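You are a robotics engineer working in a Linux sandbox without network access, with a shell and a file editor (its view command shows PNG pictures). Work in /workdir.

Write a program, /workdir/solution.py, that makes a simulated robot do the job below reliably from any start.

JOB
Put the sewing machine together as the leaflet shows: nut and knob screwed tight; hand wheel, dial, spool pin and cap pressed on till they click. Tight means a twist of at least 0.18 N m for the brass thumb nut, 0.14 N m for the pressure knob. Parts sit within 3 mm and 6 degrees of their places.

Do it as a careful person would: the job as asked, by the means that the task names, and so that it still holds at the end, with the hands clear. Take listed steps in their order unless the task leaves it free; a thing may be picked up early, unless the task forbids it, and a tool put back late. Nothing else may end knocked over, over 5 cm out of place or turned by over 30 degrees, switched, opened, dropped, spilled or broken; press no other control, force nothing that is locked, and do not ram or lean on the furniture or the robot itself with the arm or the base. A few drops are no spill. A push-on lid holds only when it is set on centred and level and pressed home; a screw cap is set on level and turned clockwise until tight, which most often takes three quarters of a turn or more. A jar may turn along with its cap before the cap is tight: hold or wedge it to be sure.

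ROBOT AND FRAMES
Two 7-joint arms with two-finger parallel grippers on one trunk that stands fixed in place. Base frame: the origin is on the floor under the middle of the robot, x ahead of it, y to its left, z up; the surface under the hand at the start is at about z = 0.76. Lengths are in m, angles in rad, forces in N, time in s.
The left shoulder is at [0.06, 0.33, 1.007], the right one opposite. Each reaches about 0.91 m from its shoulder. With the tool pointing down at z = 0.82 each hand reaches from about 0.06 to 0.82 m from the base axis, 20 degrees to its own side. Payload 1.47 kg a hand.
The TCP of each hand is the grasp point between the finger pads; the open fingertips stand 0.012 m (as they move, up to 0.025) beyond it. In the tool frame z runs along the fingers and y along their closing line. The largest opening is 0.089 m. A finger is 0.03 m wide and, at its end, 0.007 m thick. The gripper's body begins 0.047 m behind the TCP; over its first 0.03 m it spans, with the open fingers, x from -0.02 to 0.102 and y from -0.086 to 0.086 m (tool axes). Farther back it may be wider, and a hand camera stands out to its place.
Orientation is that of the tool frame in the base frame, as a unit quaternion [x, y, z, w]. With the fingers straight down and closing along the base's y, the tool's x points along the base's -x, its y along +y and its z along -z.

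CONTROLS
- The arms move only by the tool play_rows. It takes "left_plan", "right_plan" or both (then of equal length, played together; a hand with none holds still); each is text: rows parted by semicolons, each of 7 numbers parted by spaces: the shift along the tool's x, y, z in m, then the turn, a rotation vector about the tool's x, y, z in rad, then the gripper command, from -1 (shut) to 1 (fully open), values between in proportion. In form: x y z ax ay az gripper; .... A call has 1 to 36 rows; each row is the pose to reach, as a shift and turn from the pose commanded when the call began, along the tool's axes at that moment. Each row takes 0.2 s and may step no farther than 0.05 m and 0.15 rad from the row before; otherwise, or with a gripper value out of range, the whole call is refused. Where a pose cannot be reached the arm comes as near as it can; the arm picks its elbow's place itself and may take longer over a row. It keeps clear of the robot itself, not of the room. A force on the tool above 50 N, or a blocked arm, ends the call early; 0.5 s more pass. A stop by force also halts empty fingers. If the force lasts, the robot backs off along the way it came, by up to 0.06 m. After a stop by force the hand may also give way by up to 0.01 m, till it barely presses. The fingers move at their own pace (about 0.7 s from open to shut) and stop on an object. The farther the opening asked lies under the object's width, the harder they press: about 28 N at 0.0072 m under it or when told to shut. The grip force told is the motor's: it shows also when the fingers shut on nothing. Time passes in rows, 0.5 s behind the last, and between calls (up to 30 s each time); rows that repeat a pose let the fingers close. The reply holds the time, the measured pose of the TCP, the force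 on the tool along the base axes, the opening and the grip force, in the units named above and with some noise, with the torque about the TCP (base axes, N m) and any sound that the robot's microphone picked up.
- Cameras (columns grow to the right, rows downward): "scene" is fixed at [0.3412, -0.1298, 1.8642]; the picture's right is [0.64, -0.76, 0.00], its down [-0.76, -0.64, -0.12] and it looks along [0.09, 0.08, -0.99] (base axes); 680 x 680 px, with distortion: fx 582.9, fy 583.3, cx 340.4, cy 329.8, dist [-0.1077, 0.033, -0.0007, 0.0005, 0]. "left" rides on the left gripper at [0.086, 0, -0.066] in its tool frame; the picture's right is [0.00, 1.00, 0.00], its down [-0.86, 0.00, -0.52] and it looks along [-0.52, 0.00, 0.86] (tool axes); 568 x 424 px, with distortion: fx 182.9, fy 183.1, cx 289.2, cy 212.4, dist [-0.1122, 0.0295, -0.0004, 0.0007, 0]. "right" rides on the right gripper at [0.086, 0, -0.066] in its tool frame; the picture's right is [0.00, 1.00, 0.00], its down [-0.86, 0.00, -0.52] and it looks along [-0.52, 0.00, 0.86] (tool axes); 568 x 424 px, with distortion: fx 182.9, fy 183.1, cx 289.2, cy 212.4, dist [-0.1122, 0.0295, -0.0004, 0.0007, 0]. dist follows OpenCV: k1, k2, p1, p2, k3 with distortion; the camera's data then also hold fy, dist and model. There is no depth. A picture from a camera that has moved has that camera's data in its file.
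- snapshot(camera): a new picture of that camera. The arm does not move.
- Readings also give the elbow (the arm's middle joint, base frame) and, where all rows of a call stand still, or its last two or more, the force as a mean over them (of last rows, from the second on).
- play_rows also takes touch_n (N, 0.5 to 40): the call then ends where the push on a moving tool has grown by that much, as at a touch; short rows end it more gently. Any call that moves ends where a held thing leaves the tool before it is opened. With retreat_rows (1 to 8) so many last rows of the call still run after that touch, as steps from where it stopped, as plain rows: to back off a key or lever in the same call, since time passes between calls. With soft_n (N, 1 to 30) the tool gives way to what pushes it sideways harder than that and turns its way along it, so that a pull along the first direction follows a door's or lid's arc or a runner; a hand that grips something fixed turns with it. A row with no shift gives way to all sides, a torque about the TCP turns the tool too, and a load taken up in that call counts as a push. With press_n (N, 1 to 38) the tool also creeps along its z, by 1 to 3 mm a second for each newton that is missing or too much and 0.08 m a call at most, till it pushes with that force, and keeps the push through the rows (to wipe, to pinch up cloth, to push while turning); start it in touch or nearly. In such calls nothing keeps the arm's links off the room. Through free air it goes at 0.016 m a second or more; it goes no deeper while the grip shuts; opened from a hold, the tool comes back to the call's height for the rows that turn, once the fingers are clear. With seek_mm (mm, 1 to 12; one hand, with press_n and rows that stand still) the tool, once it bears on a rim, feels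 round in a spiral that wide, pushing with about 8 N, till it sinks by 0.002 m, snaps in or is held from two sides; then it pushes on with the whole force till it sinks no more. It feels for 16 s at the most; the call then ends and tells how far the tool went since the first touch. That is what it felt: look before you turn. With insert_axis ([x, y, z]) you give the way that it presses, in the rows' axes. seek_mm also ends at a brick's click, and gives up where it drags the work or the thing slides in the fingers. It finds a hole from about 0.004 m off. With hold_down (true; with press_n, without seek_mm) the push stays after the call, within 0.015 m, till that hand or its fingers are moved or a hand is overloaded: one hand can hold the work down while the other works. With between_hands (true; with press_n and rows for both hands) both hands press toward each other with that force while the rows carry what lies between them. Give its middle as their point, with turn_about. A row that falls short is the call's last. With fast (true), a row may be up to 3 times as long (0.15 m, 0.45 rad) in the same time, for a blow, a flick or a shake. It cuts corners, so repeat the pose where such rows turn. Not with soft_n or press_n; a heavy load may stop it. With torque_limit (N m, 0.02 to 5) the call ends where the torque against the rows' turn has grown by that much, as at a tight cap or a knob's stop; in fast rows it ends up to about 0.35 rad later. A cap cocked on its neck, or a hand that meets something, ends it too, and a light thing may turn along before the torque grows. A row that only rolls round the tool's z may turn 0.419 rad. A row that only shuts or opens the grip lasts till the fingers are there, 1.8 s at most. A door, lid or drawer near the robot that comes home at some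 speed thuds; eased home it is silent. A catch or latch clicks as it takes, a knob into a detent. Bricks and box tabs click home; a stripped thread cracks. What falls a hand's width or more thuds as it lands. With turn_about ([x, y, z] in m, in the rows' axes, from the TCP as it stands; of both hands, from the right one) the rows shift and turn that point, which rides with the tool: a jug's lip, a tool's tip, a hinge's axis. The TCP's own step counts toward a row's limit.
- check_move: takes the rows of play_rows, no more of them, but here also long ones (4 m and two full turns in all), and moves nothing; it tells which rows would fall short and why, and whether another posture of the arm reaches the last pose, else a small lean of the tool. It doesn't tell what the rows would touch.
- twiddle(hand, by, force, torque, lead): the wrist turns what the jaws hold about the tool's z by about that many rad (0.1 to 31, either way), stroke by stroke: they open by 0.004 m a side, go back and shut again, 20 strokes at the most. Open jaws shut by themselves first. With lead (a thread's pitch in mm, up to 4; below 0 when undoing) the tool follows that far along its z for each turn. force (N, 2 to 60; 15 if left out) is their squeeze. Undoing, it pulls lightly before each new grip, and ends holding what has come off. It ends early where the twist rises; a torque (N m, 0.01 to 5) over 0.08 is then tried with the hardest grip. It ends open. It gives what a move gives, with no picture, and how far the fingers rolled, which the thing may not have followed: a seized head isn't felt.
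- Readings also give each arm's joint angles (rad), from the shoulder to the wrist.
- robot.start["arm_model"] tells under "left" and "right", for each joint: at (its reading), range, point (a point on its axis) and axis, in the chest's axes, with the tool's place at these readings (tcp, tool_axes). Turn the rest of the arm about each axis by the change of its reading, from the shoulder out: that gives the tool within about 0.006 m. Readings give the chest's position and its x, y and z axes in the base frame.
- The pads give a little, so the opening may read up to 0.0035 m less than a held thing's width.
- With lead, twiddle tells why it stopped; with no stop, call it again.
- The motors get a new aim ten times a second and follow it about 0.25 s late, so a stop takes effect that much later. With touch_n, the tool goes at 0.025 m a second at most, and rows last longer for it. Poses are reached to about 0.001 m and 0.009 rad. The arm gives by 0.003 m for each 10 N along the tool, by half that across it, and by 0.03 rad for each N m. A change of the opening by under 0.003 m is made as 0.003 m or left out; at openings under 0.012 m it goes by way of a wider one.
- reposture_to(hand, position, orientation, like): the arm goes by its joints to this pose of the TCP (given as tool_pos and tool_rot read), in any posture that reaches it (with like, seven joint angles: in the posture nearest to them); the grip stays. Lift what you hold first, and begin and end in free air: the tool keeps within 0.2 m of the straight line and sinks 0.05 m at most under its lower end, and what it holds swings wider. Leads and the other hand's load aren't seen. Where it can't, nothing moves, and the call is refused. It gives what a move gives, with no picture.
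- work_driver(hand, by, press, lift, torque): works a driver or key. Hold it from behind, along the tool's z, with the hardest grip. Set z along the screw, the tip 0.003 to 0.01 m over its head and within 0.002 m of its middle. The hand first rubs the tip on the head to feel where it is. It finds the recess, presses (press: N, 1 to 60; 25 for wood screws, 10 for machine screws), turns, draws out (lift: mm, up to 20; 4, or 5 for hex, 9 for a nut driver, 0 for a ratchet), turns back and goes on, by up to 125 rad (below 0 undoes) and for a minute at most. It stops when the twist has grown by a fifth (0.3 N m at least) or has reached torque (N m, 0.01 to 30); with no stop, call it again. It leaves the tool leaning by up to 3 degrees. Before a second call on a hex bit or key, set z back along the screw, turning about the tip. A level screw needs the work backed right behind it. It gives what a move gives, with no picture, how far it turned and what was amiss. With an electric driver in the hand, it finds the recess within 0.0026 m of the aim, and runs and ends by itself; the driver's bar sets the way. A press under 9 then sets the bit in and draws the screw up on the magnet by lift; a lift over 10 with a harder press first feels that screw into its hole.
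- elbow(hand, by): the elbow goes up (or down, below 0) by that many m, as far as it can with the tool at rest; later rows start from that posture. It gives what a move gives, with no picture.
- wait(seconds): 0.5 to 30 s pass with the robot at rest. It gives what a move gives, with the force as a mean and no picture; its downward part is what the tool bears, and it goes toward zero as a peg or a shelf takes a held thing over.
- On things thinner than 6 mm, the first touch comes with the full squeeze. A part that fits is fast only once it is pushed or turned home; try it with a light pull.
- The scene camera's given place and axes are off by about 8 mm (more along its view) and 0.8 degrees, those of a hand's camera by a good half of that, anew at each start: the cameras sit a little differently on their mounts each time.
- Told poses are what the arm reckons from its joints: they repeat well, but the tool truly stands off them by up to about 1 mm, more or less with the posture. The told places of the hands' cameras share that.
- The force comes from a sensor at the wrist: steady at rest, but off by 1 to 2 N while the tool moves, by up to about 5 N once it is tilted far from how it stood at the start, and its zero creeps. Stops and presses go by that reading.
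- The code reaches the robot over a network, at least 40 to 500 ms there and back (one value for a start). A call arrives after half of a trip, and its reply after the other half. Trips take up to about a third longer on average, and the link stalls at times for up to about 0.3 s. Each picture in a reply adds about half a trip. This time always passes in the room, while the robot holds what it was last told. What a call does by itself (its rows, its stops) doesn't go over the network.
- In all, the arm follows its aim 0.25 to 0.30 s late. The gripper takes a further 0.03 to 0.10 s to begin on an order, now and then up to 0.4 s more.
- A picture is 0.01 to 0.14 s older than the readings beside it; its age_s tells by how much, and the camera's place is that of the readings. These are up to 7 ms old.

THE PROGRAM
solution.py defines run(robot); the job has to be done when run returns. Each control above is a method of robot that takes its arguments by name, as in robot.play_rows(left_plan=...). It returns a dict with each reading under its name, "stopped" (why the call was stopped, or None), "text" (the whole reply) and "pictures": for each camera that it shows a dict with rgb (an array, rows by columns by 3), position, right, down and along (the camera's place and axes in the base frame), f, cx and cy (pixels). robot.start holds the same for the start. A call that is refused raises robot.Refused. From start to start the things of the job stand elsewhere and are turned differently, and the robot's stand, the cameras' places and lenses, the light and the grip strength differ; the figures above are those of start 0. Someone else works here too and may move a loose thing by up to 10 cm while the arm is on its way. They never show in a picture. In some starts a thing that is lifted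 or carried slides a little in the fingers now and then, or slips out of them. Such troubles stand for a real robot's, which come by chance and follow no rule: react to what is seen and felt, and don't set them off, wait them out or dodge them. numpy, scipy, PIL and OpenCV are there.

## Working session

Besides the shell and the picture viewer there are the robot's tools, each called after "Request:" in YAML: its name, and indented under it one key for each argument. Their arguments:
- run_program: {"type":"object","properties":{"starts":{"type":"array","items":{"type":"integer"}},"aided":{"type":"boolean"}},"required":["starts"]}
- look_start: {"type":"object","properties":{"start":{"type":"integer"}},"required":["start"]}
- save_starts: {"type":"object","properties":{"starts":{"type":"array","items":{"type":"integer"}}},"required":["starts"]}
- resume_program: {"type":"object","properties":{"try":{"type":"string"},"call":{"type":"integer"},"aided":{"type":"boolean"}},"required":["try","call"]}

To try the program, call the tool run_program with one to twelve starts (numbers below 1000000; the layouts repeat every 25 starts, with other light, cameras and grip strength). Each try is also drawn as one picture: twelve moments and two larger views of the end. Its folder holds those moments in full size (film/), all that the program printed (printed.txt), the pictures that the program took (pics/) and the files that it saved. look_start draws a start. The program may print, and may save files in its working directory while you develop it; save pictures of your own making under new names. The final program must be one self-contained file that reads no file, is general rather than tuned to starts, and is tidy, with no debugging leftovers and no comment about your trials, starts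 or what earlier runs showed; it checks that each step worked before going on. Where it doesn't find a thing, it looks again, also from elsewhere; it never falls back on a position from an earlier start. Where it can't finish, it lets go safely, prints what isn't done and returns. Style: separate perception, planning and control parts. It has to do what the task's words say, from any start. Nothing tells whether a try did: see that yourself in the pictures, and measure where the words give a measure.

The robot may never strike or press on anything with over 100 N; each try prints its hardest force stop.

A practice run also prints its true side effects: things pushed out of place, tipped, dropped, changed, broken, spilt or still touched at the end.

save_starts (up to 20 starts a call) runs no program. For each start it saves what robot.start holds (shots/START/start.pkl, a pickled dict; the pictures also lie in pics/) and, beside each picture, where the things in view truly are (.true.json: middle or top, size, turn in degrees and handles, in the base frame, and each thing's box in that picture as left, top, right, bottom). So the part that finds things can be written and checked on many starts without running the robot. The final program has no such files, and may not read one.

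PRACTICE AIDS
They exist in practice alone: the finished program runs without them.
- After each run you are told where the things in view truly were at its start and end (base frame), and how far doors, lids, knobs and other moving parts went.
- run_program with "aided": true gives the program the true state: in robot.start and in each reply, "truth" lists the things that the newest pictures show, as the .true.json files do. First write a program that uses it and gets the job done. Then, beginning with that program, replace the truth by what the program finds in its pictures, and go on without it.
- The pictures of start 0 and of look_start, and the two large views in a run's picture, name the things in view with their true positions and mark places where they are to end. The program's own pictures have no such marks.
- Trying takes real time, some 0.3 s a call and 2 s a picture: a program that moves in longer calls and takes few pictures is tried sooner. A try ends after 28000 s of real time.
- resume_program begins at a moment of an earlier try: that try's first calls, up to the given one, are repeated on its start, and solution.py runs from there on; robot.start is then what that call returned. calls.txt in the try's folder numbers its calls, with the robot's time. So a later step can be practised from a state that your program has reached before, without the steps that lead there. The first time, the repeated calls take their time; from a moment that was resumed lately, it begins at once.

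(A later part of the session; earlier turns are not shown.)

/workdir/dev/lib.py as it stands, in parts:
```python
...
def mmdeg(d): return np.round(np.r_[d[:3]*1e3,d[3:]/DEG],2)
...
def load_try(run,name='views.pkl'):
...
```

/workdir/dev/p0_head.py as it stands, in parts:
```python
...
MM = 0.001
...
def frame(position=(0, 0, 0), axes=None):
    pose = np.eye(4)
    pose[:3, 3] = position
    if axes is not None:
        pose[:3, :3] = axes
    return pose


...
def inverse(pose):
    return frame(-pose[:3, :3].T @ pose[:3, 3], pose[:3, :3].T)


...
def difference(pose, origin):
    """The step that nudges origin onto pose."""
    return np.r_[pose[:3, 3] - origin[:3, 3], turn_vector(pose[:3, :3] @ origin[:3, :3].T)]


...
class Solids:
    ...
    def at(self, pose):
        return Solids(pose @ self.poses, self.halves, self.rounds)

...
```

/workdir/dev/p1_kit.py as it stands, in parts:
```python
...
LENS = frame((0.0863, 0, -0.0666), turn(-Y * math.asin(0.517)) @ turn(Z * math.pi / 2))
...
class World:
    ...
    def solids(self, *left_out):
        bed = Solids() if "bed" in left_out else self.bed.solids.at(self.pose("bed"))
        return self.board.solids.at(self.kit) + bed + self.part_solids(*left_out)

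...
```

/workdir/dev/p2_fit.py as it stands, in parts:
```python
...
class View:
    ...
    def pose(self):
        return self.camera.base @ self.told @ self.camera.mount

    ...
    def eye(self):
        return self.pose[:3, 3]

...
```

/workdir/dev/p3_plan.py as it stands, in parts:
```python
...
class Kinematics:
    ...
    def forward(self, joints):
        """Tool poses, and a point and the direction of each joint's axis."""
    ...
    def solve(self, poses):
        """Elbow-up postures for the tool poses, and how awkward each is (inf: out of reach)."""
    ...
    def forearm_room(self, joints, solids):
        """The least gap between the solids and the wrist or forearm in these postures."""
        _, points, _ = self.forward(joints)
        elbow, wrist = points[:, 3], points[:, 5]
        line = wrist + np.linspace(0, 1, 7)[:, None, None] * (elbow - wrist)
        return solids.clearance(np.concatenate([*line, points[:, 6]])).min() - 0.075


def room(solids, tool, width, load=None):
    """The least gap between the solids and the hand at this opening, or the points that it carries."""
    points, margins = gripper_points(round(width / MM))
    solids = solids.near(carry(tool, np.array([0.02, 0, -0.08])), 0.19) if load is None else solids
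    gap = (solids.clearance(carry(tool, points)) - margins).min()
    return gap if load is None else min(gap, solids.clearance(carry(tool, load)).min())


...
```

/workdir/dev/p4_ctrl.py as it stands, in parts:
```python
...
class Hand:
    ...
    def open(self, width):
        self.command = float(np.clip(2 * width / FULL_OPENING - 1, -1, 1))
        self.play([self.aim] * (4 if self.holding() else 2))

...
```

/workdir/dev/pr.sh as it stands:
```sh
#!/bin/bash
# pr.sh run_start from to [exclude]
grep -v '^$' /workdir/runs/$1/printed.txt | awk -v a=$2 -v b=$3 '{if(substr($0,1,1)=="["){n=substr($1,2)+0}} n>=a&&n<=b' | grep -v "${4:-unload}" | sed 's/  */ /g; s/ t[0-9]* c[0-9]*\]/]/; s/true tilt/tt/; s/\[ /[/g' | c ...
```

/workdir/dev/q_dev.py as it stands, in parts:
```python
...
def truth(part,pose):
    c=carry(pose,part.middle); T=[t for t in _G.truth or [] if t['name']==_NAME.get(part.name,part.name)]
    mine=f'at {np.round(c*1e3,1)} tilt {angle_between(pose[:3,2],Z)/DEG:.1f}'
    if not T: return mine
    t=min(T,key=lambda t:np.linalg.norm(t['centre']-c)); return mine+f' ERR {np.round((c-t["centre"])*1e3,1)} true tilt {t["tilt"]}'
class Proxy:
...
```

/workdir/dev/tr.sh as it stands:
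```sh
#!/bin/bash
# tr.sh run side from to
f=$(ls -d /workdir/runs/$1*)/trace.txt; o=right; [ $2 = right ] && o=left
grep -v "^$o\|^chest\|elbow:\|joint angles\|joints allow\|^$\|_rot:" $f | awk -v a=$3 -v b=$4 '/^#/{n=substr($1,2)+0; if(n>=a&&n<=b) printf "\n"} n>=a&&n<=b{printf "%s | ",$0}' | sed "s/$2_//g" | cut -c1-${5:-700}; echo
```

```bash
cd /workdir; cat > /tmp/t40.py <<'E'
exec(open('/workdir/dev/lib.py').read())
import re
for run,calls in (('020_start79',(124,126)),('020_start76',(534,536,540))):
    a,V=load_try(run)
    tr=open(f'/workdir/runs/{run}/trace.txt').read()
    h=a.hands[1]; k=h.kinematics; w=a.world
    for c in calls:
        blk=tr.split(f'#{c} ')[1].split('\n#')[0]
        g=lambda n: np.array(eval(re.search(n+r': (.*)',blk).group(1)))
        j=g('right_joint angles'); pose=frame(g('right_tool_pos'),Rotation.from_quat(g('right_tool_rot')).as_matrix())
        t,p,ax=k.forward(j[None]); js,st=k.solve(pose[None])
        print(run,c,'wrist',p[0,5],'elbow',p[0,3],'z',pose[:3,2],'solve',js[0],st,'true',j)
        print(' forearm',k.forearm_room(j[None],h.neighbour),k.forearm_room(js,h.neighbour),k.forearm_room(j[None],w.solids()),'room nb',room(h.neighbour,pose,.03),'foot',room(h.foot,pose,.03), k.forward(js)[1][0,[3,5]])
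    print(h.neighbour.poses[:,:3,3],h.neighbour.halves)
E
OMP_NUM_THREADS=1 python /tmp/t40.py
```

```text
020_start79 124 wrist [0.21 0.2  1.06] elbow [ 0.17 -0.12  1.19] z [ 0.59 -0.02 -0.8 ] solve [ 1.31  0.69  0.    1.53 -0.8   0.94  1.85] [0.45] true [ 0.99  0.75  0.45  1.5  -1.09  1.1   1.96]
 forearm 0.03675045691526249 0.03620562896186158 0.12641127121348544 room nb 0.04193634942960175 foot 0.995 [[ 0.12 -0.11  1.2 ]
 [ 0.2   0.2   1.05]]
020_start79 126 wrist [0.2  0.2  1.09] elbow [ 0.16 -0.13  1.2 ] z [ 0.59 -0.02 -0.81] solve [ 1.32  0.65  0.    1.52 -0.77  0.98  1.8 ] [0.42] true [ 0.99  0.7   0.46  1.5  -1.05  1.14  1.92]
 forearm 0.024893689398162194 0.02528395169522285 0.15365229108926354 room nb 0.017421039664920767 foot 0.995 [[ 0.11 -0.12  1.21]
 [ 0.2   0.2   1.08]]
[[0.33 0.44 1.28]
 [0.06 0.33 0.84]] [[0.12 0.12 0.21]
 [0.08 0.08 0.24]]
020_start76 534 wrist [0.28 0.17 1.04] elbow [ 0.2  -0.14  1.19] z [ 0.42  0.17 -0.89] solve [ 1.18  0.7   0.    1.59 -0.61  0.61 -0.16] [0.26] true [ 0.83  0.76  0.47  1.55 -1.    0.78  0.03]
 forearm 0.06308293118539697 0.06328325670775782 0.08555105972688555 room nb 0.05392417853889968 foot 0.995 [[ 0.15 -0.12  1.2 ]
 [ 0.26  0.17  1.03]]
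020_start76 536 wrist [0.26 0.17 1.06] elbow [ 0.19 -0.15  1.2 ] z [ 0.42  0.17 -0.89] solve [ 1.21  0.63  0.    1.63 -0.59  0.64 -0.17] [0.24] true [ 0.82  0.7   0.5   1.59 -0.97  0.81  0.02]
 forearm 0.04193067884572524 0.041982392086625436 0.10207077794824694 room nb 0.0340998273066853 foot 0.995 [[ 0.14 -0.13  1.21]
 [ 0.25  0.16  1.06]]
020_start76 540 wrist [0.23 0.16 1.12] elbow [ 0.18 -0.17  1.23] z [ 0.42  0.17 -0.89] solve [ 1.25  0.5   0.    1.67 -0.55  0.74 -0.19] [0.21] true [ 0.81  0.57  0.56  1.63 -0.89  0.88 -0.02]
 forearm 0.009883446599117204 0.010408016077229576 0.14592200133577476 room nb 0.025457689344530438 foot 0.995 [[ 0.12 -0.15  1.24]
 [ 0.22  0.16  1.11]]
[[0.33 0.44 1.28]
 [0.06 0.33 0.84]] [[0.12 0.12 0.21]
 [0.08 0.08 0.24]]
```

```bash
cd /workdir; dev/pr.sh 020_start77 55 90; dev/tr.sh 020_start77 left 70 81 600;  dev/tr.sh 020_start77 right 70 81 600 | head -30
```

```text
[59] cal1 left [605.5 -101.7 768.8 -0. -0. -0.1] [2.8 2.9 6. 0.3 -0.1 -0.3] 0.78 0.97 [120.81 120.84 113.07]
[59] rack needle plate 0.72 2073.63 [0.2 -0.7 0.9 -0. 0.7 -0.2]
[59] rack machine arm 0.66 1729.84 [0.6 -1.3 1.3 -0.6 -1. -0.2]
[59] rack top cover 0.07 2467.45 [-0.9 -5.7 -3.4 3. 2.9 -0.8]
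[59] rack needle bar 0.77 337.96 [0.7 -0.5 0.2 -0.3 -0.1 -3.7]
[59] rack spool pin 0.69 202.52 [-0.9 -0.6 -0.8 3.9 -0.7 4.3]
[59] rack tension dial 0.71 462.62 [0.6 0.2 0.1 0.4 -0.1 -0.6]
[59] rack hand wheel 0.71 1521.54 [-0.4 0.3 0.5 -0.4 1.5 0.2]
[59] rack felt pad 0.73 604.77 [-0.4 -0.3 -0.7 0.1 -0.9 -3.6]
[59] stock top cover 0 [0.76] at [426.1 -65.2 780.1] tilt 16.7 ERR [-0.9 0.8 -0.9] tt 17
[59] stock cotton reel 0 [0.76] at [726.1 -432.9 792.1] tilt 0.0 ERR [-0.9 -0.9 3.1] tt 0
[59] stock brass thumb nut 0 [0.45 0.38 0.34 0.29] False
[59] stock bobbin case 0 [0.77] at [542.1 66.4 773.3] tilt 0.0 ERR [-0.9 0.4 0.3] tt 0
[59] stock spool cap 0 [0.81] at [485. -178. 773.9] tilt 0.0 ERR [-1. -0. -1.1] tt 0
[59] stock pressure knob 0 [0.71] at [484.6 153.2 776.2] tilt 0.0 ERR [-0.4 0.2 -0.8] tt 0
[59] stock feed dog 0 [0.58 0.4 0.23] False
[59] stock lower bobbin 0 [0.81] at [809.9 229.3 765.1] tilt 0.0 ERR [-0.1 0.3 -0.9] tt 0
[59] stock winder bobbin 0 [0.75] at [436.3 175.3 774.2] tilt 0.0 ERR [-0.7 0.3 -0.8] tt 0
[59] stock brass thumb nut 4 [0.74 0.38 0.34 0.32 0.29 0.25] at [428.9 -294.6 772.1] tilt 52.2 ERR [-0.1 -0.6 0.1] tt 51
[59] stock feed dog 4 [0.58 0.28 0.27 0.24 0.24 0.23] at [819.1 285.8 766.5] tilt 0.0 ERR [0.1 0.8 -1.5] tt 0
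[59] == checkpoint prepared
[59] ===== bobbin case
[63] examine bobbin case 2 0.78 0.73 0.92 597.32 at [542.4 66.2 773. ] tilt 0.0 ERR [-0.6 0.2 -0. ] tt 0
[63] misplacement bobbin case [-35.66 80.86 -18.36] 0.05
[63] plan left True False 7.2 [-0.01 0. 30.45] [0. 0. 0.]
[66] hover 0.74 232.37 [0.1 0.4 -0. 0. -0. -0. ] at [542.4 66.6 773. ] tilt 0.0 ERR [-0.6 0.6 -0. ] tt 0
[70] shut 31.9 31.8 [0.09 -0.26 0.09] [0.5 -0.2 -0.1 -0.1 -0.1 0.4] 27.8
[71] gripped 0.62 255.2 [0.3 -0.4 0. -0.7 -0.7 -0. ] at [543.2 66.1 773. ] tilt 1.0 ERR [-0.8 0.1 -1. ] tt 1
[73] load 31.9 0.62 252.01 [-0.2 0.3 -0.3 -0.4 1. 0. ] at [542.5 66.6 808.4] tilt 1.1 ERR [-0.5 0.6 -0.6] tt 1
[73] now at [542.5 66.6 808.4] tilt 1.1 ERR [-0.5 0.6 -0.6] tt 1
[75] load 31.9 0.75 249.8 [-0.2 0. 0.1 -0.4 0.1 0. ] at [578.7 -15.3 808.5] tilt 0.6 ERR [-1.3 0.7 -0.5] tt 2
[75] now at [578.9 -15.3 808.6] tilt 0.2 ERR [-1.1 0.7 -0.4] tt 2
[75] machine bed 0.85 932.06 [0.1 -0.1 0.1 -0. 0. -0. ]
[77] felt True -0.19 [0.1 -0.2 -0.2 -0.1 -0. 0.3] [-0.1 -0.3 0. ]
[78] seated (np.float64(0.7873498456856187), np.float64(215.61176735682585), array([-0.1, -0.2, -0.4, -2.3, 0.9, 0.5]), 'at [578. -14.7 791. ] tilt 2.5 ERR [-1. 1.3 -1. ]
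[87] examine bobbin case 3 0.72 0.61 0.94 838.11 at [575.8 -12.8 793.1] tilt 9.0 ERR [-1.2 1.2 -0.9] tt 9
[87] refresh bed 0.85 2924.88 [-1.8 0.4 0. 0. -0. 0.3] False
[87] misplacement bobbin case [0.11 1.67 1.73] 9.02
[87] TROUBLE bobbin case there is no way to hold it

#70 play_rows {'plan': '3 rows .. 0.00000 0.00000 0.00000 0.00000 0.00000 0.00000 -1.00000'} | t: 177.9 | tool_pos: [0.5435, 0.0657, 0.7993] | force: [0.3, -0.1, -0.1] | mean force: [0.09, -0.26, 0.09] | torque: [0.01, 0.04, -0.02] | grip_width: 0.0319 | grasp_force: 27.8 | 
#71 snapshot {'camera': 'left'} | 
#72 play_rows {'plan': '8 rows .. 0.00001 0.00001 -0.03500 0.00000 0.00000 0.00000 -1.00000', 'touch_n': 25.0} | t: 180.6 | tool_pos: [0.543, 0.0659, 0.8342] | force: [0.0, -0.2, -0.4] | torque: [0.02, 0.0, -0.02] | grip_width: 0.0319 | grasp_force: 28.0 | 
#73 snapshot {'camera': 'left'} | 
#74 play_rows {'plan': '26 rows .. -0.06916 0.05613 -0.00003 0.01736 -0.01499 1.29901 -1.00000'} | t: 187.4 | tool_pos: [0.5799, -0.016, 0.8347] | force: [0.0, -0.3, -0.4] | torque: [0.04, 0.01, -0.01] | grip_width: 0.0319 | grasp_force: 28.3 | 
#75 snapshot {'camera': 'left'} | 
#76 play_rows {'plan': '4 rows .. -0.00018 -0.00037 0.00816 0.00196 -0.00056 0.00360 -1.00000'} | t: 189.4 | tool_pos: [0.5794, -0.0154, 0.8265] | force: [0.3, -0.3, -0.5] | mean force: [0.2, -0.32, -0.49] | torque: [0.05, 0.05, -0.01] | grip_width: 0.0319 | grasp_force: 27.7 | 
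#77 play_rows {'plan': '7 rows .. 0.00026 0.00006 0.01300 0.00000 0.00000 0.00000 -1.00000', 'touch_n': 4.0} | t: 191.6 | tool_pos: [0.5795, -0.0157, 0.8173] | force: [-0.1, -0.3, 0.0] | torque: [0.06, -0.04, -0.01] | grip_width: 0.0319 | grasp_force: 28.5 | stopped in row 7 (left hand): the force on the tool changed by as much as was asked; the commanded pose now lies on the row's line, as far along as the tool got | 
#78 snapshot {'camera': 'left'} | 
#79 play_rows {'plan': '4 rows .. 0.00000 0.00000 0.00000 0.00000 0.00000 0.00000 -0.21798'} | t: 193.5 | tool_pos: [0.5795, -0.0154, 0.8173] | force: [0.5, -0.6, -0.4] | mean force: [0.22, -0.26, -0.2] | torque: [0.09, 0.03, -0.01] | grip_width: 0.0329 | grasp_force: 0.1 | 
#80 play_rows {'plan': '5 rows .. -0.00060 0.00000 -0.02999 0.00000 0.00000 0.00000 -0.21798'} | t: 195.3 | tool_pos: [0.5798, -0.0151, 0.8471] | force: [-0.2, -0.2, -0.3] | mean force: [0.06, -0.35, 0.08] | torque: [0.04, -0.02, -0.02] | grip_width: 0.0348 | grasp_force: 0.1 | 
#81 play_rows {'plan': '4 rows .. -0.04444 -0.00060 -0.00243 -0.00200 0.02000 0.01400 -0.21798'} | t: 196.9 | tool_pos: [0.5349, -0.0155, 0.8503] | force: [0.2, -0.3, -0.5] | torque: [0.05, 0.03, -0.02] | grip_width: 0.0348 | grasp_force: 0.0 | 


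#70 play_rows {'left_plan': '3 rows .. 0.00000 0.00000 0.00000 0.00000 0.00000 0.00000 -1.00000'} | t: 177.9 | tool_pos: [0.3286, -0.412, 1.1356] | force: [0.1, -0.2, -0.4] | mean force: [0.08, -0.27, -0.2] | torque: [0.03, 0.01, -0.01] | grip_width: 0.0887 | grasp_force: 0.1 | 
#71 snapshot {'camera': 'left'} | 
#72 play_rows {'left_plan': '8 rows .. 0.00001 0.00001 -0.03500 0.00000 0.00000 0.00000 -1.00000', 'touch_n': 25.0} | t: 180.6 | tool_pos: [0.3286, -0.412, 1.1356] | force: [0.1, -0.2, -0.2] | torque: [0.03, 0.01, -0.01] | grip_width: 0.0887 | grasp_force: 0.1 | 
#73 snapshot {'camera': 'left'} | 
#74 play_rows {'left_plan': '26 rows .. -0.06916 0.05613 -0.00003 0.01736 -0.01499 1.29901 -1.00000'} | t: 187.4 | tool_pos: [0.3286, -0.412, 1.1356] | force: [0.3, -0.4, -0.3] | torque: [0.06, 0.04, -0.01] | grip_width: 0.0887 | grasp_force: 0.2 | 
#75 snapshot {'camera': 'left'} | 
#76 play_rows {'left_plan': '4 rows .. -0.00018 -0.00037 0.00816 0.00196 -0.00056 0.00360 -1.00000'} | t: 189.4 | tool_pos: [0.3286, -0.412, 1.1356] | force: [0.4, -0.2, -0.4] | mean force: [0.32, -0.28, -0.28] | torque: [0.04, 0.06, -0.01] | grip_width: 0.0887 | grasp_force: 0.0 | 
#77 play_rows {'left_plan': '7 rows .. 0.00026 0.00006 0.01300 0.00000 0.00000 0.00000 -1.00000', 'touch_n': 4.0} | t: 191.6 | tool_pos: [0.3286, -0.412, 1.1355] | force: [0.4, -0.3, -0.2] | torque: [0.04, 0.05, 0.0] | grip_width: 0.0887 | grasp_force: 0.1 | stopped in row 7 (left hand): the force on the tool changed by as much as was asked; the commanded pose now lies on the row's line, as far along as the tool got | 
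#78 snapshot {'camera': 'left'} | 
#79 play_rows {'left_plan': '4 rows .. 0.00000 0.00000 0.00000 0.00000 0.00000 0.00000 -0.21798'} | t: 193.5 | tool_pos: [0.3286, -0.412, 1.1355] | force: [0.2, -0.3, -0.1] | mean force: [0.3, -0.18, -0.14] | torque: [0.05, 0.03, 0.0] | grip_width: 0.0887 | grasp_force: 0.2 | 
#80 play_rows {'left_plan': '5 rows .. -0.00060 0.00000 -0.02999 0.00000 0.00000 0.00000 -0.21798'} | t: 195.3 | tool_pos: [0.3286, -0.412, 1.1356] | force: [0.3, 0.1, -0.1] | mean force: [0.52, 0.14, -0.05] | torque: [-0.03, 0.04, -0.01] | grip_width: 0.0887 | grasp_force: 0.1 | 
#81 play_rows {'left_plan': '4 rows .. -0.04444 -0.00060 -0.00243 -0.00200 0.02000 0.01400 -0.21798'} | t: 196.9 | tool_pos: [0.3286, -0.412, 1.1356] | force: [0.5, 0.0, -0.2] | torque: [0.0, 0.08, -0.01] | grip_width: 0.0887 | grasp_force: 0.1 | 
```

```bash
cd /workdir; for s in 76 79 80 82 91 93 95; do echo "== $s"; grep -a -v '^$' runs/020_start$s/printed.txt | awk '/===== bobbin case/{p=1} /===== feed dog/{p=0} p' | grep -a "plan\|shut\|felt\|seated\|TROUBLE\|examine\|mispl\|seek\|now" | sed 's/  */ /g; s/ t[0-9]* c[0-9]*\]/]/; s/true tilt/tt/; s/\[ /[/g' | cut -c1-150 | head -16; done
```

```text
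== 76
[62] examine bobbin case 2 0.82 0.77 0.97 498.31 at [268.9 331.4 764.4] tilt 0.0 ERR [0.9 1.4 0.4] tt 0
[62] misplacement bobbin case [-160.46 145.73 -28.07] 0.02
[62] plan left True False 10.89 [8.51 0. 31.76] [0. -7.5 0. ]
[69] shut 31.6 31.8 [0.24 -0.08 0.38] [-0.5 -0.3 0.6 -0.3 -0.1 0. ] 27.5
[72] now at [268.9 330.4 799.1] tilt 0.7 ERR [-0.1 0.4 -0.9] tt 0
[75] now at [428.5 185.2 810.2] tilt 0.2 ERR [0.5 1.2 0.2] tt 1
[78] felt True 5.34 [-0.9 -0.5 5.3 -0.4 -0.2 -0.1] [0.1 0.5 -0.1]
[79] felt True -0.86 [0. -0.3 -0.9 -0.4 -0.2 -0.1] [0.1 0.5 0.3]
[80] seated (np.float64(0.6138608661280953), np.float64(181.99663157741116), array([-0.2, -0.6, -0.8, -0.1, -4.9, -0. ]), 'at [428.8 185. 791.7] tilt 
[87] examine bobbin case 2 0.79 0.72 0.98 485.71 at [427.8 185.5 791.9] tilt 0.0 ERR [-0.2 0.5 0.9] tt 0
[87] misplacement bobbin case [-0.45 0.35 -0.61] 0.02
== 79
[61] examine bobbin case 2 0.82 0.83 0.87 573.57 at [476.7 141.9 774.1] tilt 0.0 ERR [0.7 -0.1 1.1] tt 0
[61] misplacement bobbin case [-3.06 106.93 -18.53] 0.03
[61] plan left True False 7.2 [-0.01 0. 30.45] [0. 0. 0.]
[69] shut 32.0 31.8 [0.02 0.13 -0.08] [0. 0.2 0. 0. -0.1 0. ] 26.9
[72] now at [476.6 141.8 809. ] tilt 0.0 ERR [0.6 -0.2 0. ] tt 0
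[75] now at [480. 35.8 809.4] tilt 0.9 ERR [1. -0.2 0.4] tt 0
[78] felt True -0.29 [-0.1 0.6 -0.3 0.2 -0.1 0.1] [0.1 -0.1 0.6]
[79] seated (np.float64(0.8680392231958962), np.float64(209.84724287245754), array([-0.1, 0.5, -0.8, 0.1, -0.2, 0.1]), 'at [479.7 35.4 791.8] tilt 0.2
[85] examine bobbin case 2 0.78 0.71 0.98 512.59 at [478.5 35.2 791.8] tilt 0.0 ERR [0.5 0.2 0.8] tt 0
[85] misplacement bobbin case [0.07 -0.03 -0.82] 0.04
== 80
[62] examine bobbin case 2 0.78 0.72 0.97 508.07 at [362.8 254.1 765.4] tilt 0.0 ERR [-1.2 1.1 1.4] tt 0
[62] misplacement bobbin case [-165.59 118.26 -26.36] 0.01
[62] plan left True False 7.19 [-0.01 0. 30.45] [0. 0. 0.]
[69] shut 0.0 31.8 [-1.18 -0.46 3.51] [1.1 -0.7 2.1 -0.1 -0.1 0.1] 22.5
[69] TROUBLE bobbin case the fingers did not close on it
[75] examine bobbin case 2 0.76 0.68 0.96 500.51 at [365.1 259. 765.6] tilt 0.0 ERR [-0.9 1. 1.6] tt 0
[75] misplacement bobbin case [-163.37 123.2 -26.2 ] 0.01
[75] plan right True False 8.91 [-0.01 0. 30.45] [0. 0. 0.]
[86] shut 31.3 31.8 [0. 0.8 0.11] [0.1 0.2 0.5 0.1 -0.1 -0. ] 27.9
[89] now at [365.1 259.7 800.1] tilt 3.2 ERR [-0.9 0.7 0.1] tt 0
[91] now at [527.8 135.4 809. ] tilt 0.2 ERR [-1.2 0.4 0. ] tt 3
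[93] felt True 2.23 [-0.2 0.5 2.2 0.1 -0.3 0. ] [-0.2 0.2 -0.2]
[94] felt True 0.63 [-0.1 0.4 0.6 0.1 -0.3 0. ] [0. 0.8 0.3]
[95] seated (np.float64(0.6607353604719044), np.float64(187.37238107311015), array([0.7, 0.3, 0.9, -0.2, 0.1, 0. ]), 'at [529.2 136.2 792.6] tilt 0.2 
[107] examine bobbin case 3 0.67 0.58 0.88 677.72 at [529.1 135.7 792.3] tilt 0.0 ERR [-0.9 0.7 1.3] tt 0
[107] misplacement bobbin case [0.41 0.24 0.44] 0.0
== 82
[61] examine bobbin case 2 0.78 0.75 0.91 513.27 at [725.5 271.4 765. ] tilt 0.0 ERR [-0.5 0.4 1. ] tt 0
[61] misplacement bobbin case [246.24 236.25 -26.82] 0.0
[61] plan left True False 7.39 [-0.01 0. 30.45] [0. 0. 0.]
[70] shut 0.0 31.8 [0.24 -0.15 1.76] [0.2 -0.1 2. -0.2 0.1 0.2] 21.6
[70] TROUBLE bobbin case the fingers did not close on it
[79] examine bobbin case 3 0.77 0.73 0.89 777.76 at [717.2 265.7 764.1] tilt 0.0 ERR [0.2 0.7 0.1] tt 0
[79] misplacement bobbin case [237.86 230.52 -27.79] 0.0
[79] plan left True False 9.25 [-0.01 0. 30.45] [0. 0. 0.]
[86] shut 31.6 31.8 [0.19 -0.23 0.41] [-0.6 -0.3 0.6 -0.1 -0.2 -0.2] 28.1
[89] now at [716.2 265.5 799.1] tilt 0.0 ERR [0.2 0.5 0.1] tt 0
[91] now at [479. 35.1 808.3] tilt 0.2 ERR [-0. 1.1 -0.7] tt 0
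[93] felt True -0.62 [-0. -0.4 -0.6 -0.1 -0.2 -0. ] [0.2 -0.3 0.7]
[94] seated (np.float64(0.857908749601512), np.float64(207.7793567877199), array([-0.5, -0.2, -1.2, 0.4, -0.2, -0. ]), 'at [478.8 35. 790.7] tilt 0.5 
[100] examine bobbin case 2 0.79 0.73 0.96 497.41 at [478.3 34.4 791.2] tilt 0.0 ERR [0.3 0.4 0.2] tt 0
[100] misplacement bobbin case [-0.43 -0.65 -0.64] 0.01
== 91
[62] examine bobbin case 2 0.84 0.83 0.9 608.55 at [490.8 373.3 773.8] tilt 0.0 ERR [-0.2 0.3 0.8] tt 0
[62] misplacement bobbin case [-88. 188.2 -18.25] 0.03
[62] plan left True False 7.19 [-0.01 0. 30.45] [0. 0. 0.]
[70] shut 30.8 31.8 [0.32 0.08 -0.03] [0.1 -0.1 0.2 0. -0.1 -0.3] 27.9
[73] now at [490.1 373.1 808.6] tilt 0.1 ERR [-0.9 0.1 0.6] tt 0
[75] now at [578.9 185.1 809.1] tilt 0.2 ERR [-0.1 0.1 0.1] tt 0
[77] felt True -0.51 [0.3 0.2 -0.5 0.5 -0.1 0. ] [0.4 0.3 0.1]
[78] seated (np.float64(0.8309033681645106), np.float64(201.4444135634935), array([0.1, 0.2, -0.7, 0.4, -0.8, -0. ]), 'at [578.8 185.2 791.4] tilt 0.9
[84] examine bobbin case 2 0.76 0.69 0.94 509.6 at [578.8 185.2 791.9] tilt 0.0 ERR [-0.2 0.2 0.9] tt 0
[84] misplacement bobbin case [-0.24 0.08 -0.25] 0.02
== 93
[64] examine bobbin case 3 0.76 0.71 0.89 781.04 at [655.7 393.1 772.5] tilt 38.8 ERR [0.7 0.1 -0.5] tt 39
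[64] misplacement bobbin case [176.46 257.8 -19.51] 38.78
[64] plan left True False 8.98 [-0.01 0. 30.45] [0. 0. 0.]
[73] shut 32.0 31.8 [0.44 -0.28 0.5 ] [-0. -0.1 0.6 0.1 -0. 0.2] 27.5
[76] now at [656.6 392.7 807.4] tilt 36.9 ERR [0.6 -0.3 -0.6] tt 32
[79] now at [479.9 135.8 809.7] tilt 0.1 ERR [-0.1 0.8 -0.3] tt 5
[82] felt True 0.11 [0.2 0.4 0.1 0.1 -0.1 0.3] [-0.4 -0.5 0.8]
[83] seated (np.float64(0.7850572220023446), np.float64(205.7368603078857), array([-0.2, 0.9, 0.1, 1.6, 4.4, 0.9]), 'at [479.4 136. 792.1] tilt 4.6 ER
[89] examine bobbin case 2 0.74 0.67 0.95 471.86 at [479.1 135.5 791.4] tilt 0.0 ERR [1.1 0.5 0.4] tt 0
[89] misplacement bobbin case [-0.57 -0.01 -0.66] 0.02
== 95
[60] examine bobbin case 2 0.74 0.69 0.87 572.14 at [442.5 250.1 773.8] tilt 0.0 ERR [-0.5 0.1 0.8] tt 0
[60] misplacement bobbin case [-36.03 115.04 -18.31] 0.02
[60] plan left True False 7.19 [-0.01 0. 30.45] [0. 0. 0.]
[69] shut 30.7 31.8 [0.07 -0.23 0.12] [0.3 -0.4 0. 0. -0.1 0.3] 28.1
[72] now at [442.7 250.3 808.4] tilt 0.0 ERR [-0.3 0.3 0.4] tt 0
[74] now at [478.8 135.5 809. ] tilt 1.1 ERR [-0.2 0.5 -0. ] tt 0
[76] felt True 2.52 [0.4 -0.6 2.5 -0.1 -0.2 -0.1] [-0.5 -0.2 -0.2]
[77] felt True -0.68 [0.5 -0.4 -0.7 -0.1 -0.2 -0.1] [-0.5 -0.1 0. ]
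[78] seated (np.float64(0.8737390386218047), np.float64(199.40014426641952), array([-0.2, -0.5, -0.9, -0.2, 1.1, 0. ]), 'at [478.5 134.6 791.2] tilt 1
[87] examine bobbin case 3 0.42 0.32 0.91 542.82 at [476.4 131.6 802.1] tilt 154.1 ERR [-2.6 -3.4 11.1] tt 0
[95] examine bobbin case 3 0.28 0.2 0.41 494.27 at [292.4 74.2 775.2] tilt 123.8 ERR [-186.6 -60.8 -15.8] tt 0
[132] TROUBLE bobbin case it was not found
[148] examine bobbin case 3 0.41 0.3 0.89 443.88 at [493.4 158.6 810.2] tilt 122.8 ERR [14.4 23.6 19.2] tt 0
[154] examine bobbin case 3 0.56 0.46 0.94 426.89 at [478.7 134.1 793.1] tilt 180.0 ERR [-0.3 -0.9 2.1] tt 0
[160] examine bobbin case 3 0.38 0.26 0.91 519.31 at [498.2 131. 809.9] tilt 127.4 ERR [19.2 -4. 18.9] tt 0
[191] TROUBLE bobbin case it was not found
```

```bash
cd /workdir; grep -a -A8 "^#7[79] " runs/020_start77/trace.txt | grep "left_tool"; cat > /tmp/t41.py <<'E'
exec(open('/workdir/dev/lib.py').read())
for run,c in (('020_start77',78),('020_start95',78),('020_start80',95),('020_start76',80),('020_start93',83),('020_start79',79)):
    a,V=load_try(run); v=V[c]; w=a.world
    tool=v.camera.base@v.told@inverse(LENS)
    loc=inverse(w.kit)@tool
    print(run,'tool in kit',loc[:3,3]*1e3,'y axis',loc[:3,1],'z',loc[:3,2],'bed shift',mmdeg(difference(w.bed_shift,np.eye(4))))
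    s=w.bed.solids.at(w.kit)
    print([round(room(s,tool,x*MM)*1e3,1) for x in (31,32,33,34,35,36,38)])
E
OMP_NUM_THREADS=1 python /tmp/t41.py
```

```text
left_tool_pos: [0.5795, -0.0157, 0.8173]
left_tool_rot: [1.0, 0.007, -0.01, -0.001]
left_tool_pos: [0.5795, -0.0154, 0.8173]
left_tool_rot: [1.0, 0.007, -0.01, -0.002]
020_start77 tool in kit [-25.02  84.82  48.36] y axis [ 0.01 -1.   -0.  ] z [-0.02  0.   -1.  ] bed shift [-1.85  0.44  0.21 -0.   -0.03  0.39]
[np.float64(0.4), np.float64(0.5), np.float64(0.7), np.float64(0.7), np.float64(0.3), np.float64(-0.2), np.float64(-1.2)]
020_start95 tool in kit [-24.55  84.74  48.53] y axis [ 0. -1.  0.] z [-0.02 -0.   -1.  ] bed shift [ 2.48  0.48  0.24  0.01  0.07 -0.72]
[np.float64(0.6), np.float64(0.7), np.float64(0.8), np.float64(0.8), np.float64(0.3), np.float64(-0.2), np.float64(-1.2)]
020_start80 tool in kit [-28.36  84.89  50.34] y axis [-0.    1.    0.01] z [ 0.06  0.01 -1.  ] bed shift [ 0.83 -0.44  0.16  0.05  0.02 -0.09]
[np.float64(1.9), np.float64(2.0), np.float64(1.6), np.float64(1.1), np.float64(0.6), np.float64(0.1), np.float64(-0.9)]
020_start76 tool in kit [-17.91  84.02  50.16] y axis [0.   1.   0.01] z [ 0.13  0.01 -0.99] bed shift [ 2.09  1.23 -0.03  0.02  0.08  0.04]
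[np.float64(0.5), np.float64(0.6), np.float64(0.6), np.float64(0.2), np.float64(-0.3), np.float64(-0.8), np.float64(-1.7)]
020_start93 tool in kit [-26.25  85.53  49.87] y axis [ 0. -1. -0.] z [ 0.03  0.   -1.  ] bed shift [ 4.04  0.73  0.15 -0.02  0.08 -0.58]
[np.float64(1.8), np.float64(1.5), np.float64(1.0), np.float64(0.5), np.float64(-0.0), np.float64(-0.5), np.float64(-1.4)]
020_start79 tool in kit [-25.3   85.11  48.23] y axis [ 0.   -1.   -0.01] z [-0.01  0.01 -1.  ] bed shift [-0.98  0.29 -0.   -0.   -0.01  0.27]
[np.float64(0.3), np.float64(0.3), np.float64(0.4), np.float64(0.5), np.float64(0.4), np.float64(-0.1), np.float64(-1.1)]
```

```bash
cd /workdir; for p in "76 81" "79 80" "80 96" "82 95" "91 79" "93 84" "95 79"; do set -- $p; for side in left right; do dev/tr.sh 020_start$1 $side $2 $(($2+1)) 420 | grep -a "^#" | sed 's/torque: [^|]*|//; s/0.00000 //g' | grep -av "${side}_plan_none" | grep -a "'plan'" ; done; done
```

```text
#81 play_rows {'plan': '4 rows .. -0.21798'} | t: 194.0 | tool_pos: [0.4366, 0.1835, 0.8195] | force: [1.4, 2.4, 0.1] | mean force: [1.1, 1.9, 0.27] |  grip_width: 0.0333 | grasp_force: 0.1 | 
#82 play_rows {'plan': '5 rows .. -0.00389 -0.02975 -0.21798'} | t: 195.6 | tool_pos: [0.4364, 0.1821, 0.8493] | force: [0.2, 0.2, -0.2] | mean force: [-0.13, 0.37, -0.07] |  grip_width: 0.0343 | grasp_force: 0.1 | 
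#80 play_rows {'plan': '4 rows .. -0.21798'} | t: 207.0 | tool_pos: [0.4795, 0.0352, 0.8178] | force: [0.2, -1.2, -0.2] | mean force: [0.3, -0.79, 0.04] |  grip_width: 0.0327 | grasp_force: 0.2 | 
#81 play_rows {'plan': '5 rows .. -0.00048 --0.03000 -0.21798'} | t: 208.8 | tool_pos: [0.4791, 0.0352, 0.8477] | force: [0.0, 0.2, -0.1] | mean force: [0.0, 0.18, 0.12] |  grip_width: 0.0347 | grasp_force: 0.1 | 
#96 play_rows {'plan': '4 rows .. -0.21798'} | t: 235.2 | tool_pos: [0.5261, 0.1355, 0.8188] | force: [0.4, 1.4, -0.1] | mean force: [0.26, 1.0, 0.04] |  grip_width: 0.0343 | grasp_force: 0.0 | stops so far: 1, the hardest at 50 N | 
#97 play_rows {'plan': '5 rows .. -0.00186 -0.02994 -0.21798'} | t: 236.9 | tool_pos: [0.5263, 0.1351, 0.8491] | force: [-0.1, 0.8, 0.0] | mean force: [-0.1, 0.61, 0.14] |  grip_width: 0.0351 | grasp_force: 0.1 | stops so far: 1, the hardest at 50 N | 
#95 play_rows {'plan': '4 rows .. -0.21798'} | t: 227.1 | tool_pos: [0.4791, 0.0344, 0.8179] | force: [0.2, 0.8, 0.4] | mean force: [0.16, 0.44, 0.64] |  grip_width: 0.0332 | grasp_force: 0.0 | 
#96 play_rows {'plan': '5 rows .. 0.00006 -0.03000 -0.21798'} | t: 228.8 | tool_pos: [0.4795, 0.0352, 0.848] | force: [0.2, -0.3, 0.2] | mean force: [0.16, -0.31, 0.26] |  grip_width: 0.0344 | grasp_force: 0.1 | 
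#79 play_rows {'plan': '4 rows .. -0.21798'} | t: 185.7 | tool_pos: [0.5803, 0.1858, 0.8177] | force: [0.6, 0.4, 0.0] | mean force: [0.46, 0.34, -0.04] |  grip_width: 0.034 | grasp_force: 0.0 | 
#80 play_rows {'plan': '5 rows .. 0.00006 -0.03000 -0.21798'} | t: 187.3 | tool_pos: [0.5799, 0.1849, 0.8475] | force: [0.3, 0.4, -0.2] | mean force: [0.25, 0.25, -0.16] |  grip_width: 0.0352 | grasp_force: 0.0 | 
#84 play_rows {'plan': '4 rows .. -0.21798'} | t: 225.3 | tool_pos: [0.479, 0.1345, 0.82] | force: [-1.0, -0.1, 3.9] | mean force: [-0.58, -0.19, 2.76] |  grip_width: 0.0344 | grasp_force: 0.0 | 
#85 play_rows {'plan': '5 rows .. 0.00096 -0.02998 -0.21798'} | t: 227.2 | tool_pos: [0.4785, 0.1346, 0.8489] | force: [0.1, 0.1, 0.2] | mean force: [-0.11, -0.03, 0.3] |  grip_width: 0.0352 | grasp_force: 0.0 | 
#79 play_rows {'plan': '4 rows .. -0.21798'} | t: 194.9 | tool_pos: [0.4805, 0.135, 0.8175] | force: [0.0, 0.8, -0.4] | mean force: [-0.23, 0.5, -0.22] |  grip_width: 0.034 | grasp_force: 0.1 | 
#80 play_rows {'plan': '5 rows .. -0.00054 --0.03000 -0.21798'} | t: 196.6 | tool_pos: [0.4797, 0.1347, 0.8472] | force: [-0.2, 0.0, 0.1] | mean force: [-0.12, -0.1, -0.09] |  grip_width: 0.0352 | grasp_force: 0.0 | 
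```

```bash
cd /workdir; grep -a -v '^$' runs/020_start80/printed.txt | awk '/===== lower bobbin/{p=1} /===== needle plate/{p=0} p' | grep -av "mispl\|elbow\|  now" | sed 's/  */ /g; s/ t[0-9]* c[0-9]*\]/]/; s/true tilt/tt/; s/\[ /[/g' | cut -c1-150; dev/tr.sh 020_start80 left 66 69 500
```

```text
[138] ===== lower bobbin
[142] examine lower bobbin 2 0.84 0.85 0.94 291.5 at [660.7 461.4 767.2] tilt 0.0 ERR [-1.3 0.4 1.2] tt 0
[142] plan left True False 2.85 [-0.01 0. -21.09] [-0. -180. -0.]
[145] hover 0.79 122.13 [0.3 1.3 0. -0. 0. -0. ] at [661. 462.7 767.2] tilt 180.0 ERR [-1. 1.7 1.2] tt 0
[149] shut 20.0 20.2 [-0.24 -0.37 0.6 ] [0.1 -0.2 -0.3 0. 0.2 0.1] 27.5
[150] gripped 0.71 129.25 [0.5 0.6 -0. -0.5 0.2 -0. ] at [661.6 463.2 767.1] tilt 179.4 ERR [-1.4 2.2 1.1] tt 1
[152] load 20.0 0.74 130.25 [-0. 0.2 0.1 -0.2 1.1 0. ] at [661.9 463.2 802.2] tilt 179.4 ERR [-1.1 2.2 1.2] tt 1
[153] TROUBLE lower bobbin it slipped out of the fingers
[163] examine lower bobbin 3 0.18 0.25 0.05 357.24 at [661.1 382.7 779.3] tilt 90.0 ERR [14.1 -38.3 13.3] tt 180
[163] search None [0.84]
[168] examine lower bobbin 2 0.83 0.82 0.96 330.29 at [646.4 422.1 767.8] tilt 0.0 ERR [-0.6 1.1 1.8] tt 180
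[168] plan left True False 2.85 [-0.01 0. -21.09] [-0. -180. -0.]
[172] hover 0.81 122.75 [0.2 1.7 0. 0. -0. -0. ] at [646.6 423.8 767.8] tilt 180.0 ERR [-0.4 2.8 1.8] tt 180
[176] shut 0.0 20.2 [-0.54 -0.29 1.34] [0.2 -0.6 1.2 -0. -0.2 -0.1] 21.9
[176] TROUBLE lower bobbin the fingers did not close on it
[182] examine lower bobbin 2 0.87 0.9 0.94 334.84 at [646.8 421.6 767.2] tilt 0.0 ERR [-1.2 0.6 1.2] tt 180
[182] plan left True False 4.85 [-0.01 0. -21.09] [-0. -180. -0.]
[185] hover 0.78 122.45 [1.9 0.6 0. -0. 0. -0. ] at [648.7 422.2 767.2] tilt 180.0 ERR [0.7 1.2 1.2] tt 180
[189] shut 20.0 20.2 [-0.55 0.09 0.37] [-0.4 0.3 -0.2 -0.1 -0.1 0. ] 28.0
[190] gripped 0.73 128.57 [0.2 0.6 -0. -0. 0.5 0. ] at [648.8 423. 767.2] tilt 179.5 ERR [0.8 1. 1.2] tt 179
[192] load 20.0 0.79 131.26 [-0. -0.4 0.4 0.3 -0.5 0. ] at [648.5 422.8 802.3] tilt 179.4 ERR [0.5 0.8 1.3] tt 179
[193] TROUBLE lower bobbin it slipped out of the fingers
[201] examine lower bobbin 3 0.25 0.29 0.19 416.77 at [597.9 224.5 779.5] tilt 71.1 ERR [-1.1 -17.5 4.5] tt 180
[201] search None [0.37 0.34 0.32 0.27]
[209] search left [0.72]
[214] examine lower bobbin 2 0.73 0.67 0.93 303.91 at [598.4 242.9 776.8] tilt 0.0 ERR [-0.6 0.9 1.8] tt 180
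[214] plan left True False 5.39 [7.99 0. 33.09] [0. 0. 0.]
[218] hover 0.71 101.0 [1.4 0.1 -0. 0. -0. -0. ] at [599.8 243. 776.8] tilt 0.0 ERR [0.8 1. 1.8] tt 180
[222] shut 0.0 20.2 [-1.13 1.02 2.88] [-0.1 0.8 1. 0.1 -0.1 0.1] 22.1
[222] TROUBLE lower bobbin the fingers did not close on it
[229] examine lower bobbin 2 0.77 0.73 0.93 301.8 at [598.8 243.4 777.1] tilt 0.0 ERR [-0.2 1.4 2.1] tt 180
[229] plan left True False 9.53 [-12.01 0. 33.09] [0. 0. 0.]
[234] hover 0.7 116.55 [-2. -0.6 -0. -0. 0. 0. ] at [596.8 242.8 777.1] tilt 0.0 ERR [-2.2 0.8 2.1] tt 180
[238] shut 0.0 20.2 [-0.59 -0.22 2.96] [1. 0.2 0.7 0. -0.1 -0.1] 22.3
[238] TROUBLE lower bobbin the fingers did not close on it
[245] examine lower bobbin 2 0.78 0.74 0.95 304.44 at [598.7 243.8 776.7] tilt 0.0 ERR [-0.3 1.8 1.7] tt 180
[245] plan right True False 14.78 [9.91 0. 35.04] [0. 52.5 0. ]
[251] hover 0.76 92.47 [0.6 -0.9 0. 0. -0. 0. ] at [599.4 242.9 776.7] tilt 0.0 ERR [0.4 0.9 1.7] tt 180
[255] shut 20.5 20.2 [0.46 0.43 1.08] [0.8 -0.2 0.4 0. 0. 0. ] 28.2
[256] gripped 0.67 94.68 [-0. -0.2 0. 0.2 -0.1 0. ] at [599.5 242.2 776.7] tilt 0.2 ERR [0.5 1.2 1.7] tt 177
[258] load 20.5 0.62 106.83 [-1.2 -0.1 1. -0.2 -1.1 -0.2] at [598.6 242.2 809.9] tilt 1.2 ERR [-0.4 1.2 -0.1] tt 177
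[260] load 20.5 0.78 95.68 [1. 0.2 -0.8 0.2 1.5 0.3] at [529.6 136. 817.3] tilt 1.6 ERR [0.6 1. 2.3] tt 177
[260] machine bed 0.8 966.06 [1.3 0.2 0.3 -0. -0. 0. ]
[263] felt True 1.08 [0.1 0.3 1.1 0. 0.2 -0.2] [0.7 0.6 0.9]
[264] seated (np.float64(0.7825510394312618), np.float64(95.43236331464435), array([1.7, 0.5, 2.2, 1. , -0.9, -0.1]), 'at [530.7 136.5 798.5] tilt 1.4
[273] examine lower bobbin 2 0.77 0.79 0.88 214.27 at [529.6 136.3 796.6] tilt 0.0 ERR [-0.4 1.3 0.6] tt 180
[273] refresh bed 0.76 3255.83 [0. -0. 0. 0. -0. -0.] False
[273] == checkpoint lower bobbin

#66 play_rows {'plan': '3 rows .. 0.00170 0.00037 0.01010 -0.00159 0.00383 -0.00160 0.02921'} | t: 176.1 | tool_pos: [0.366, 0.2512, 0.8165] | force: [-0.3, -0.5, -0.2] | mean force: [-0.21, -0.51, -0.29] | torque: [0.07, -0.04, 0.0] | grip_width: 0.0459 | grasp_force: 0.0 | 
#67 play_rows {'plan': '9 rows .. 0.00008 -0.00038 0.02511 -0.00079 0.00185 -0.00160 0.02921', 'touch_n': 4.0} | t: 178.6 | tool_pos: [0.366, 0.2519, 0.7913] | force: [-0.4, -0.2, -0.1] | torque: [0.04, -0.06, 0.0] | grip_width: 0.0459 | grasp_force: 0.0 | 
#68 play_rows {'plan': '2 rows .. 0.00000 0.00000 0.00000 -0.00000 0.00000 -0.00000 0.02921'} | t: 179.7 | tool_pos: [0.366, 0.2519, 0.7914] | force: [-0.4, -0.2, -0.1] | mean force: [-0.4, -0.18, -0.1] | torque: [0.03, -0.06, 0.0] | grip_width: 0.0459 | grasp_force: 0.1 | 
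#69 play_rows {'plan': '3 rows .. 0.00000 0.00000 0.00000 0.00000 0.00000 0.00000 -1.00000'} | t: 180.9 | tool_pos: [0.3672, 0.2515, 0.7933] | force: [-0.7, 0.0, 1.0] | mean force: [-1.18, -0.46, 3.51] | torque: [0.04, -0.03, 0.01] | grip_width: 0.0 | grasp_force: 22.5 | stops so far: 1, the hardest at 50 N | stopped in row 1 (left hand): the force on the tool passed its limit at 50 N (the readings are from after the stop); the commanded pose is now the measured one | 
```

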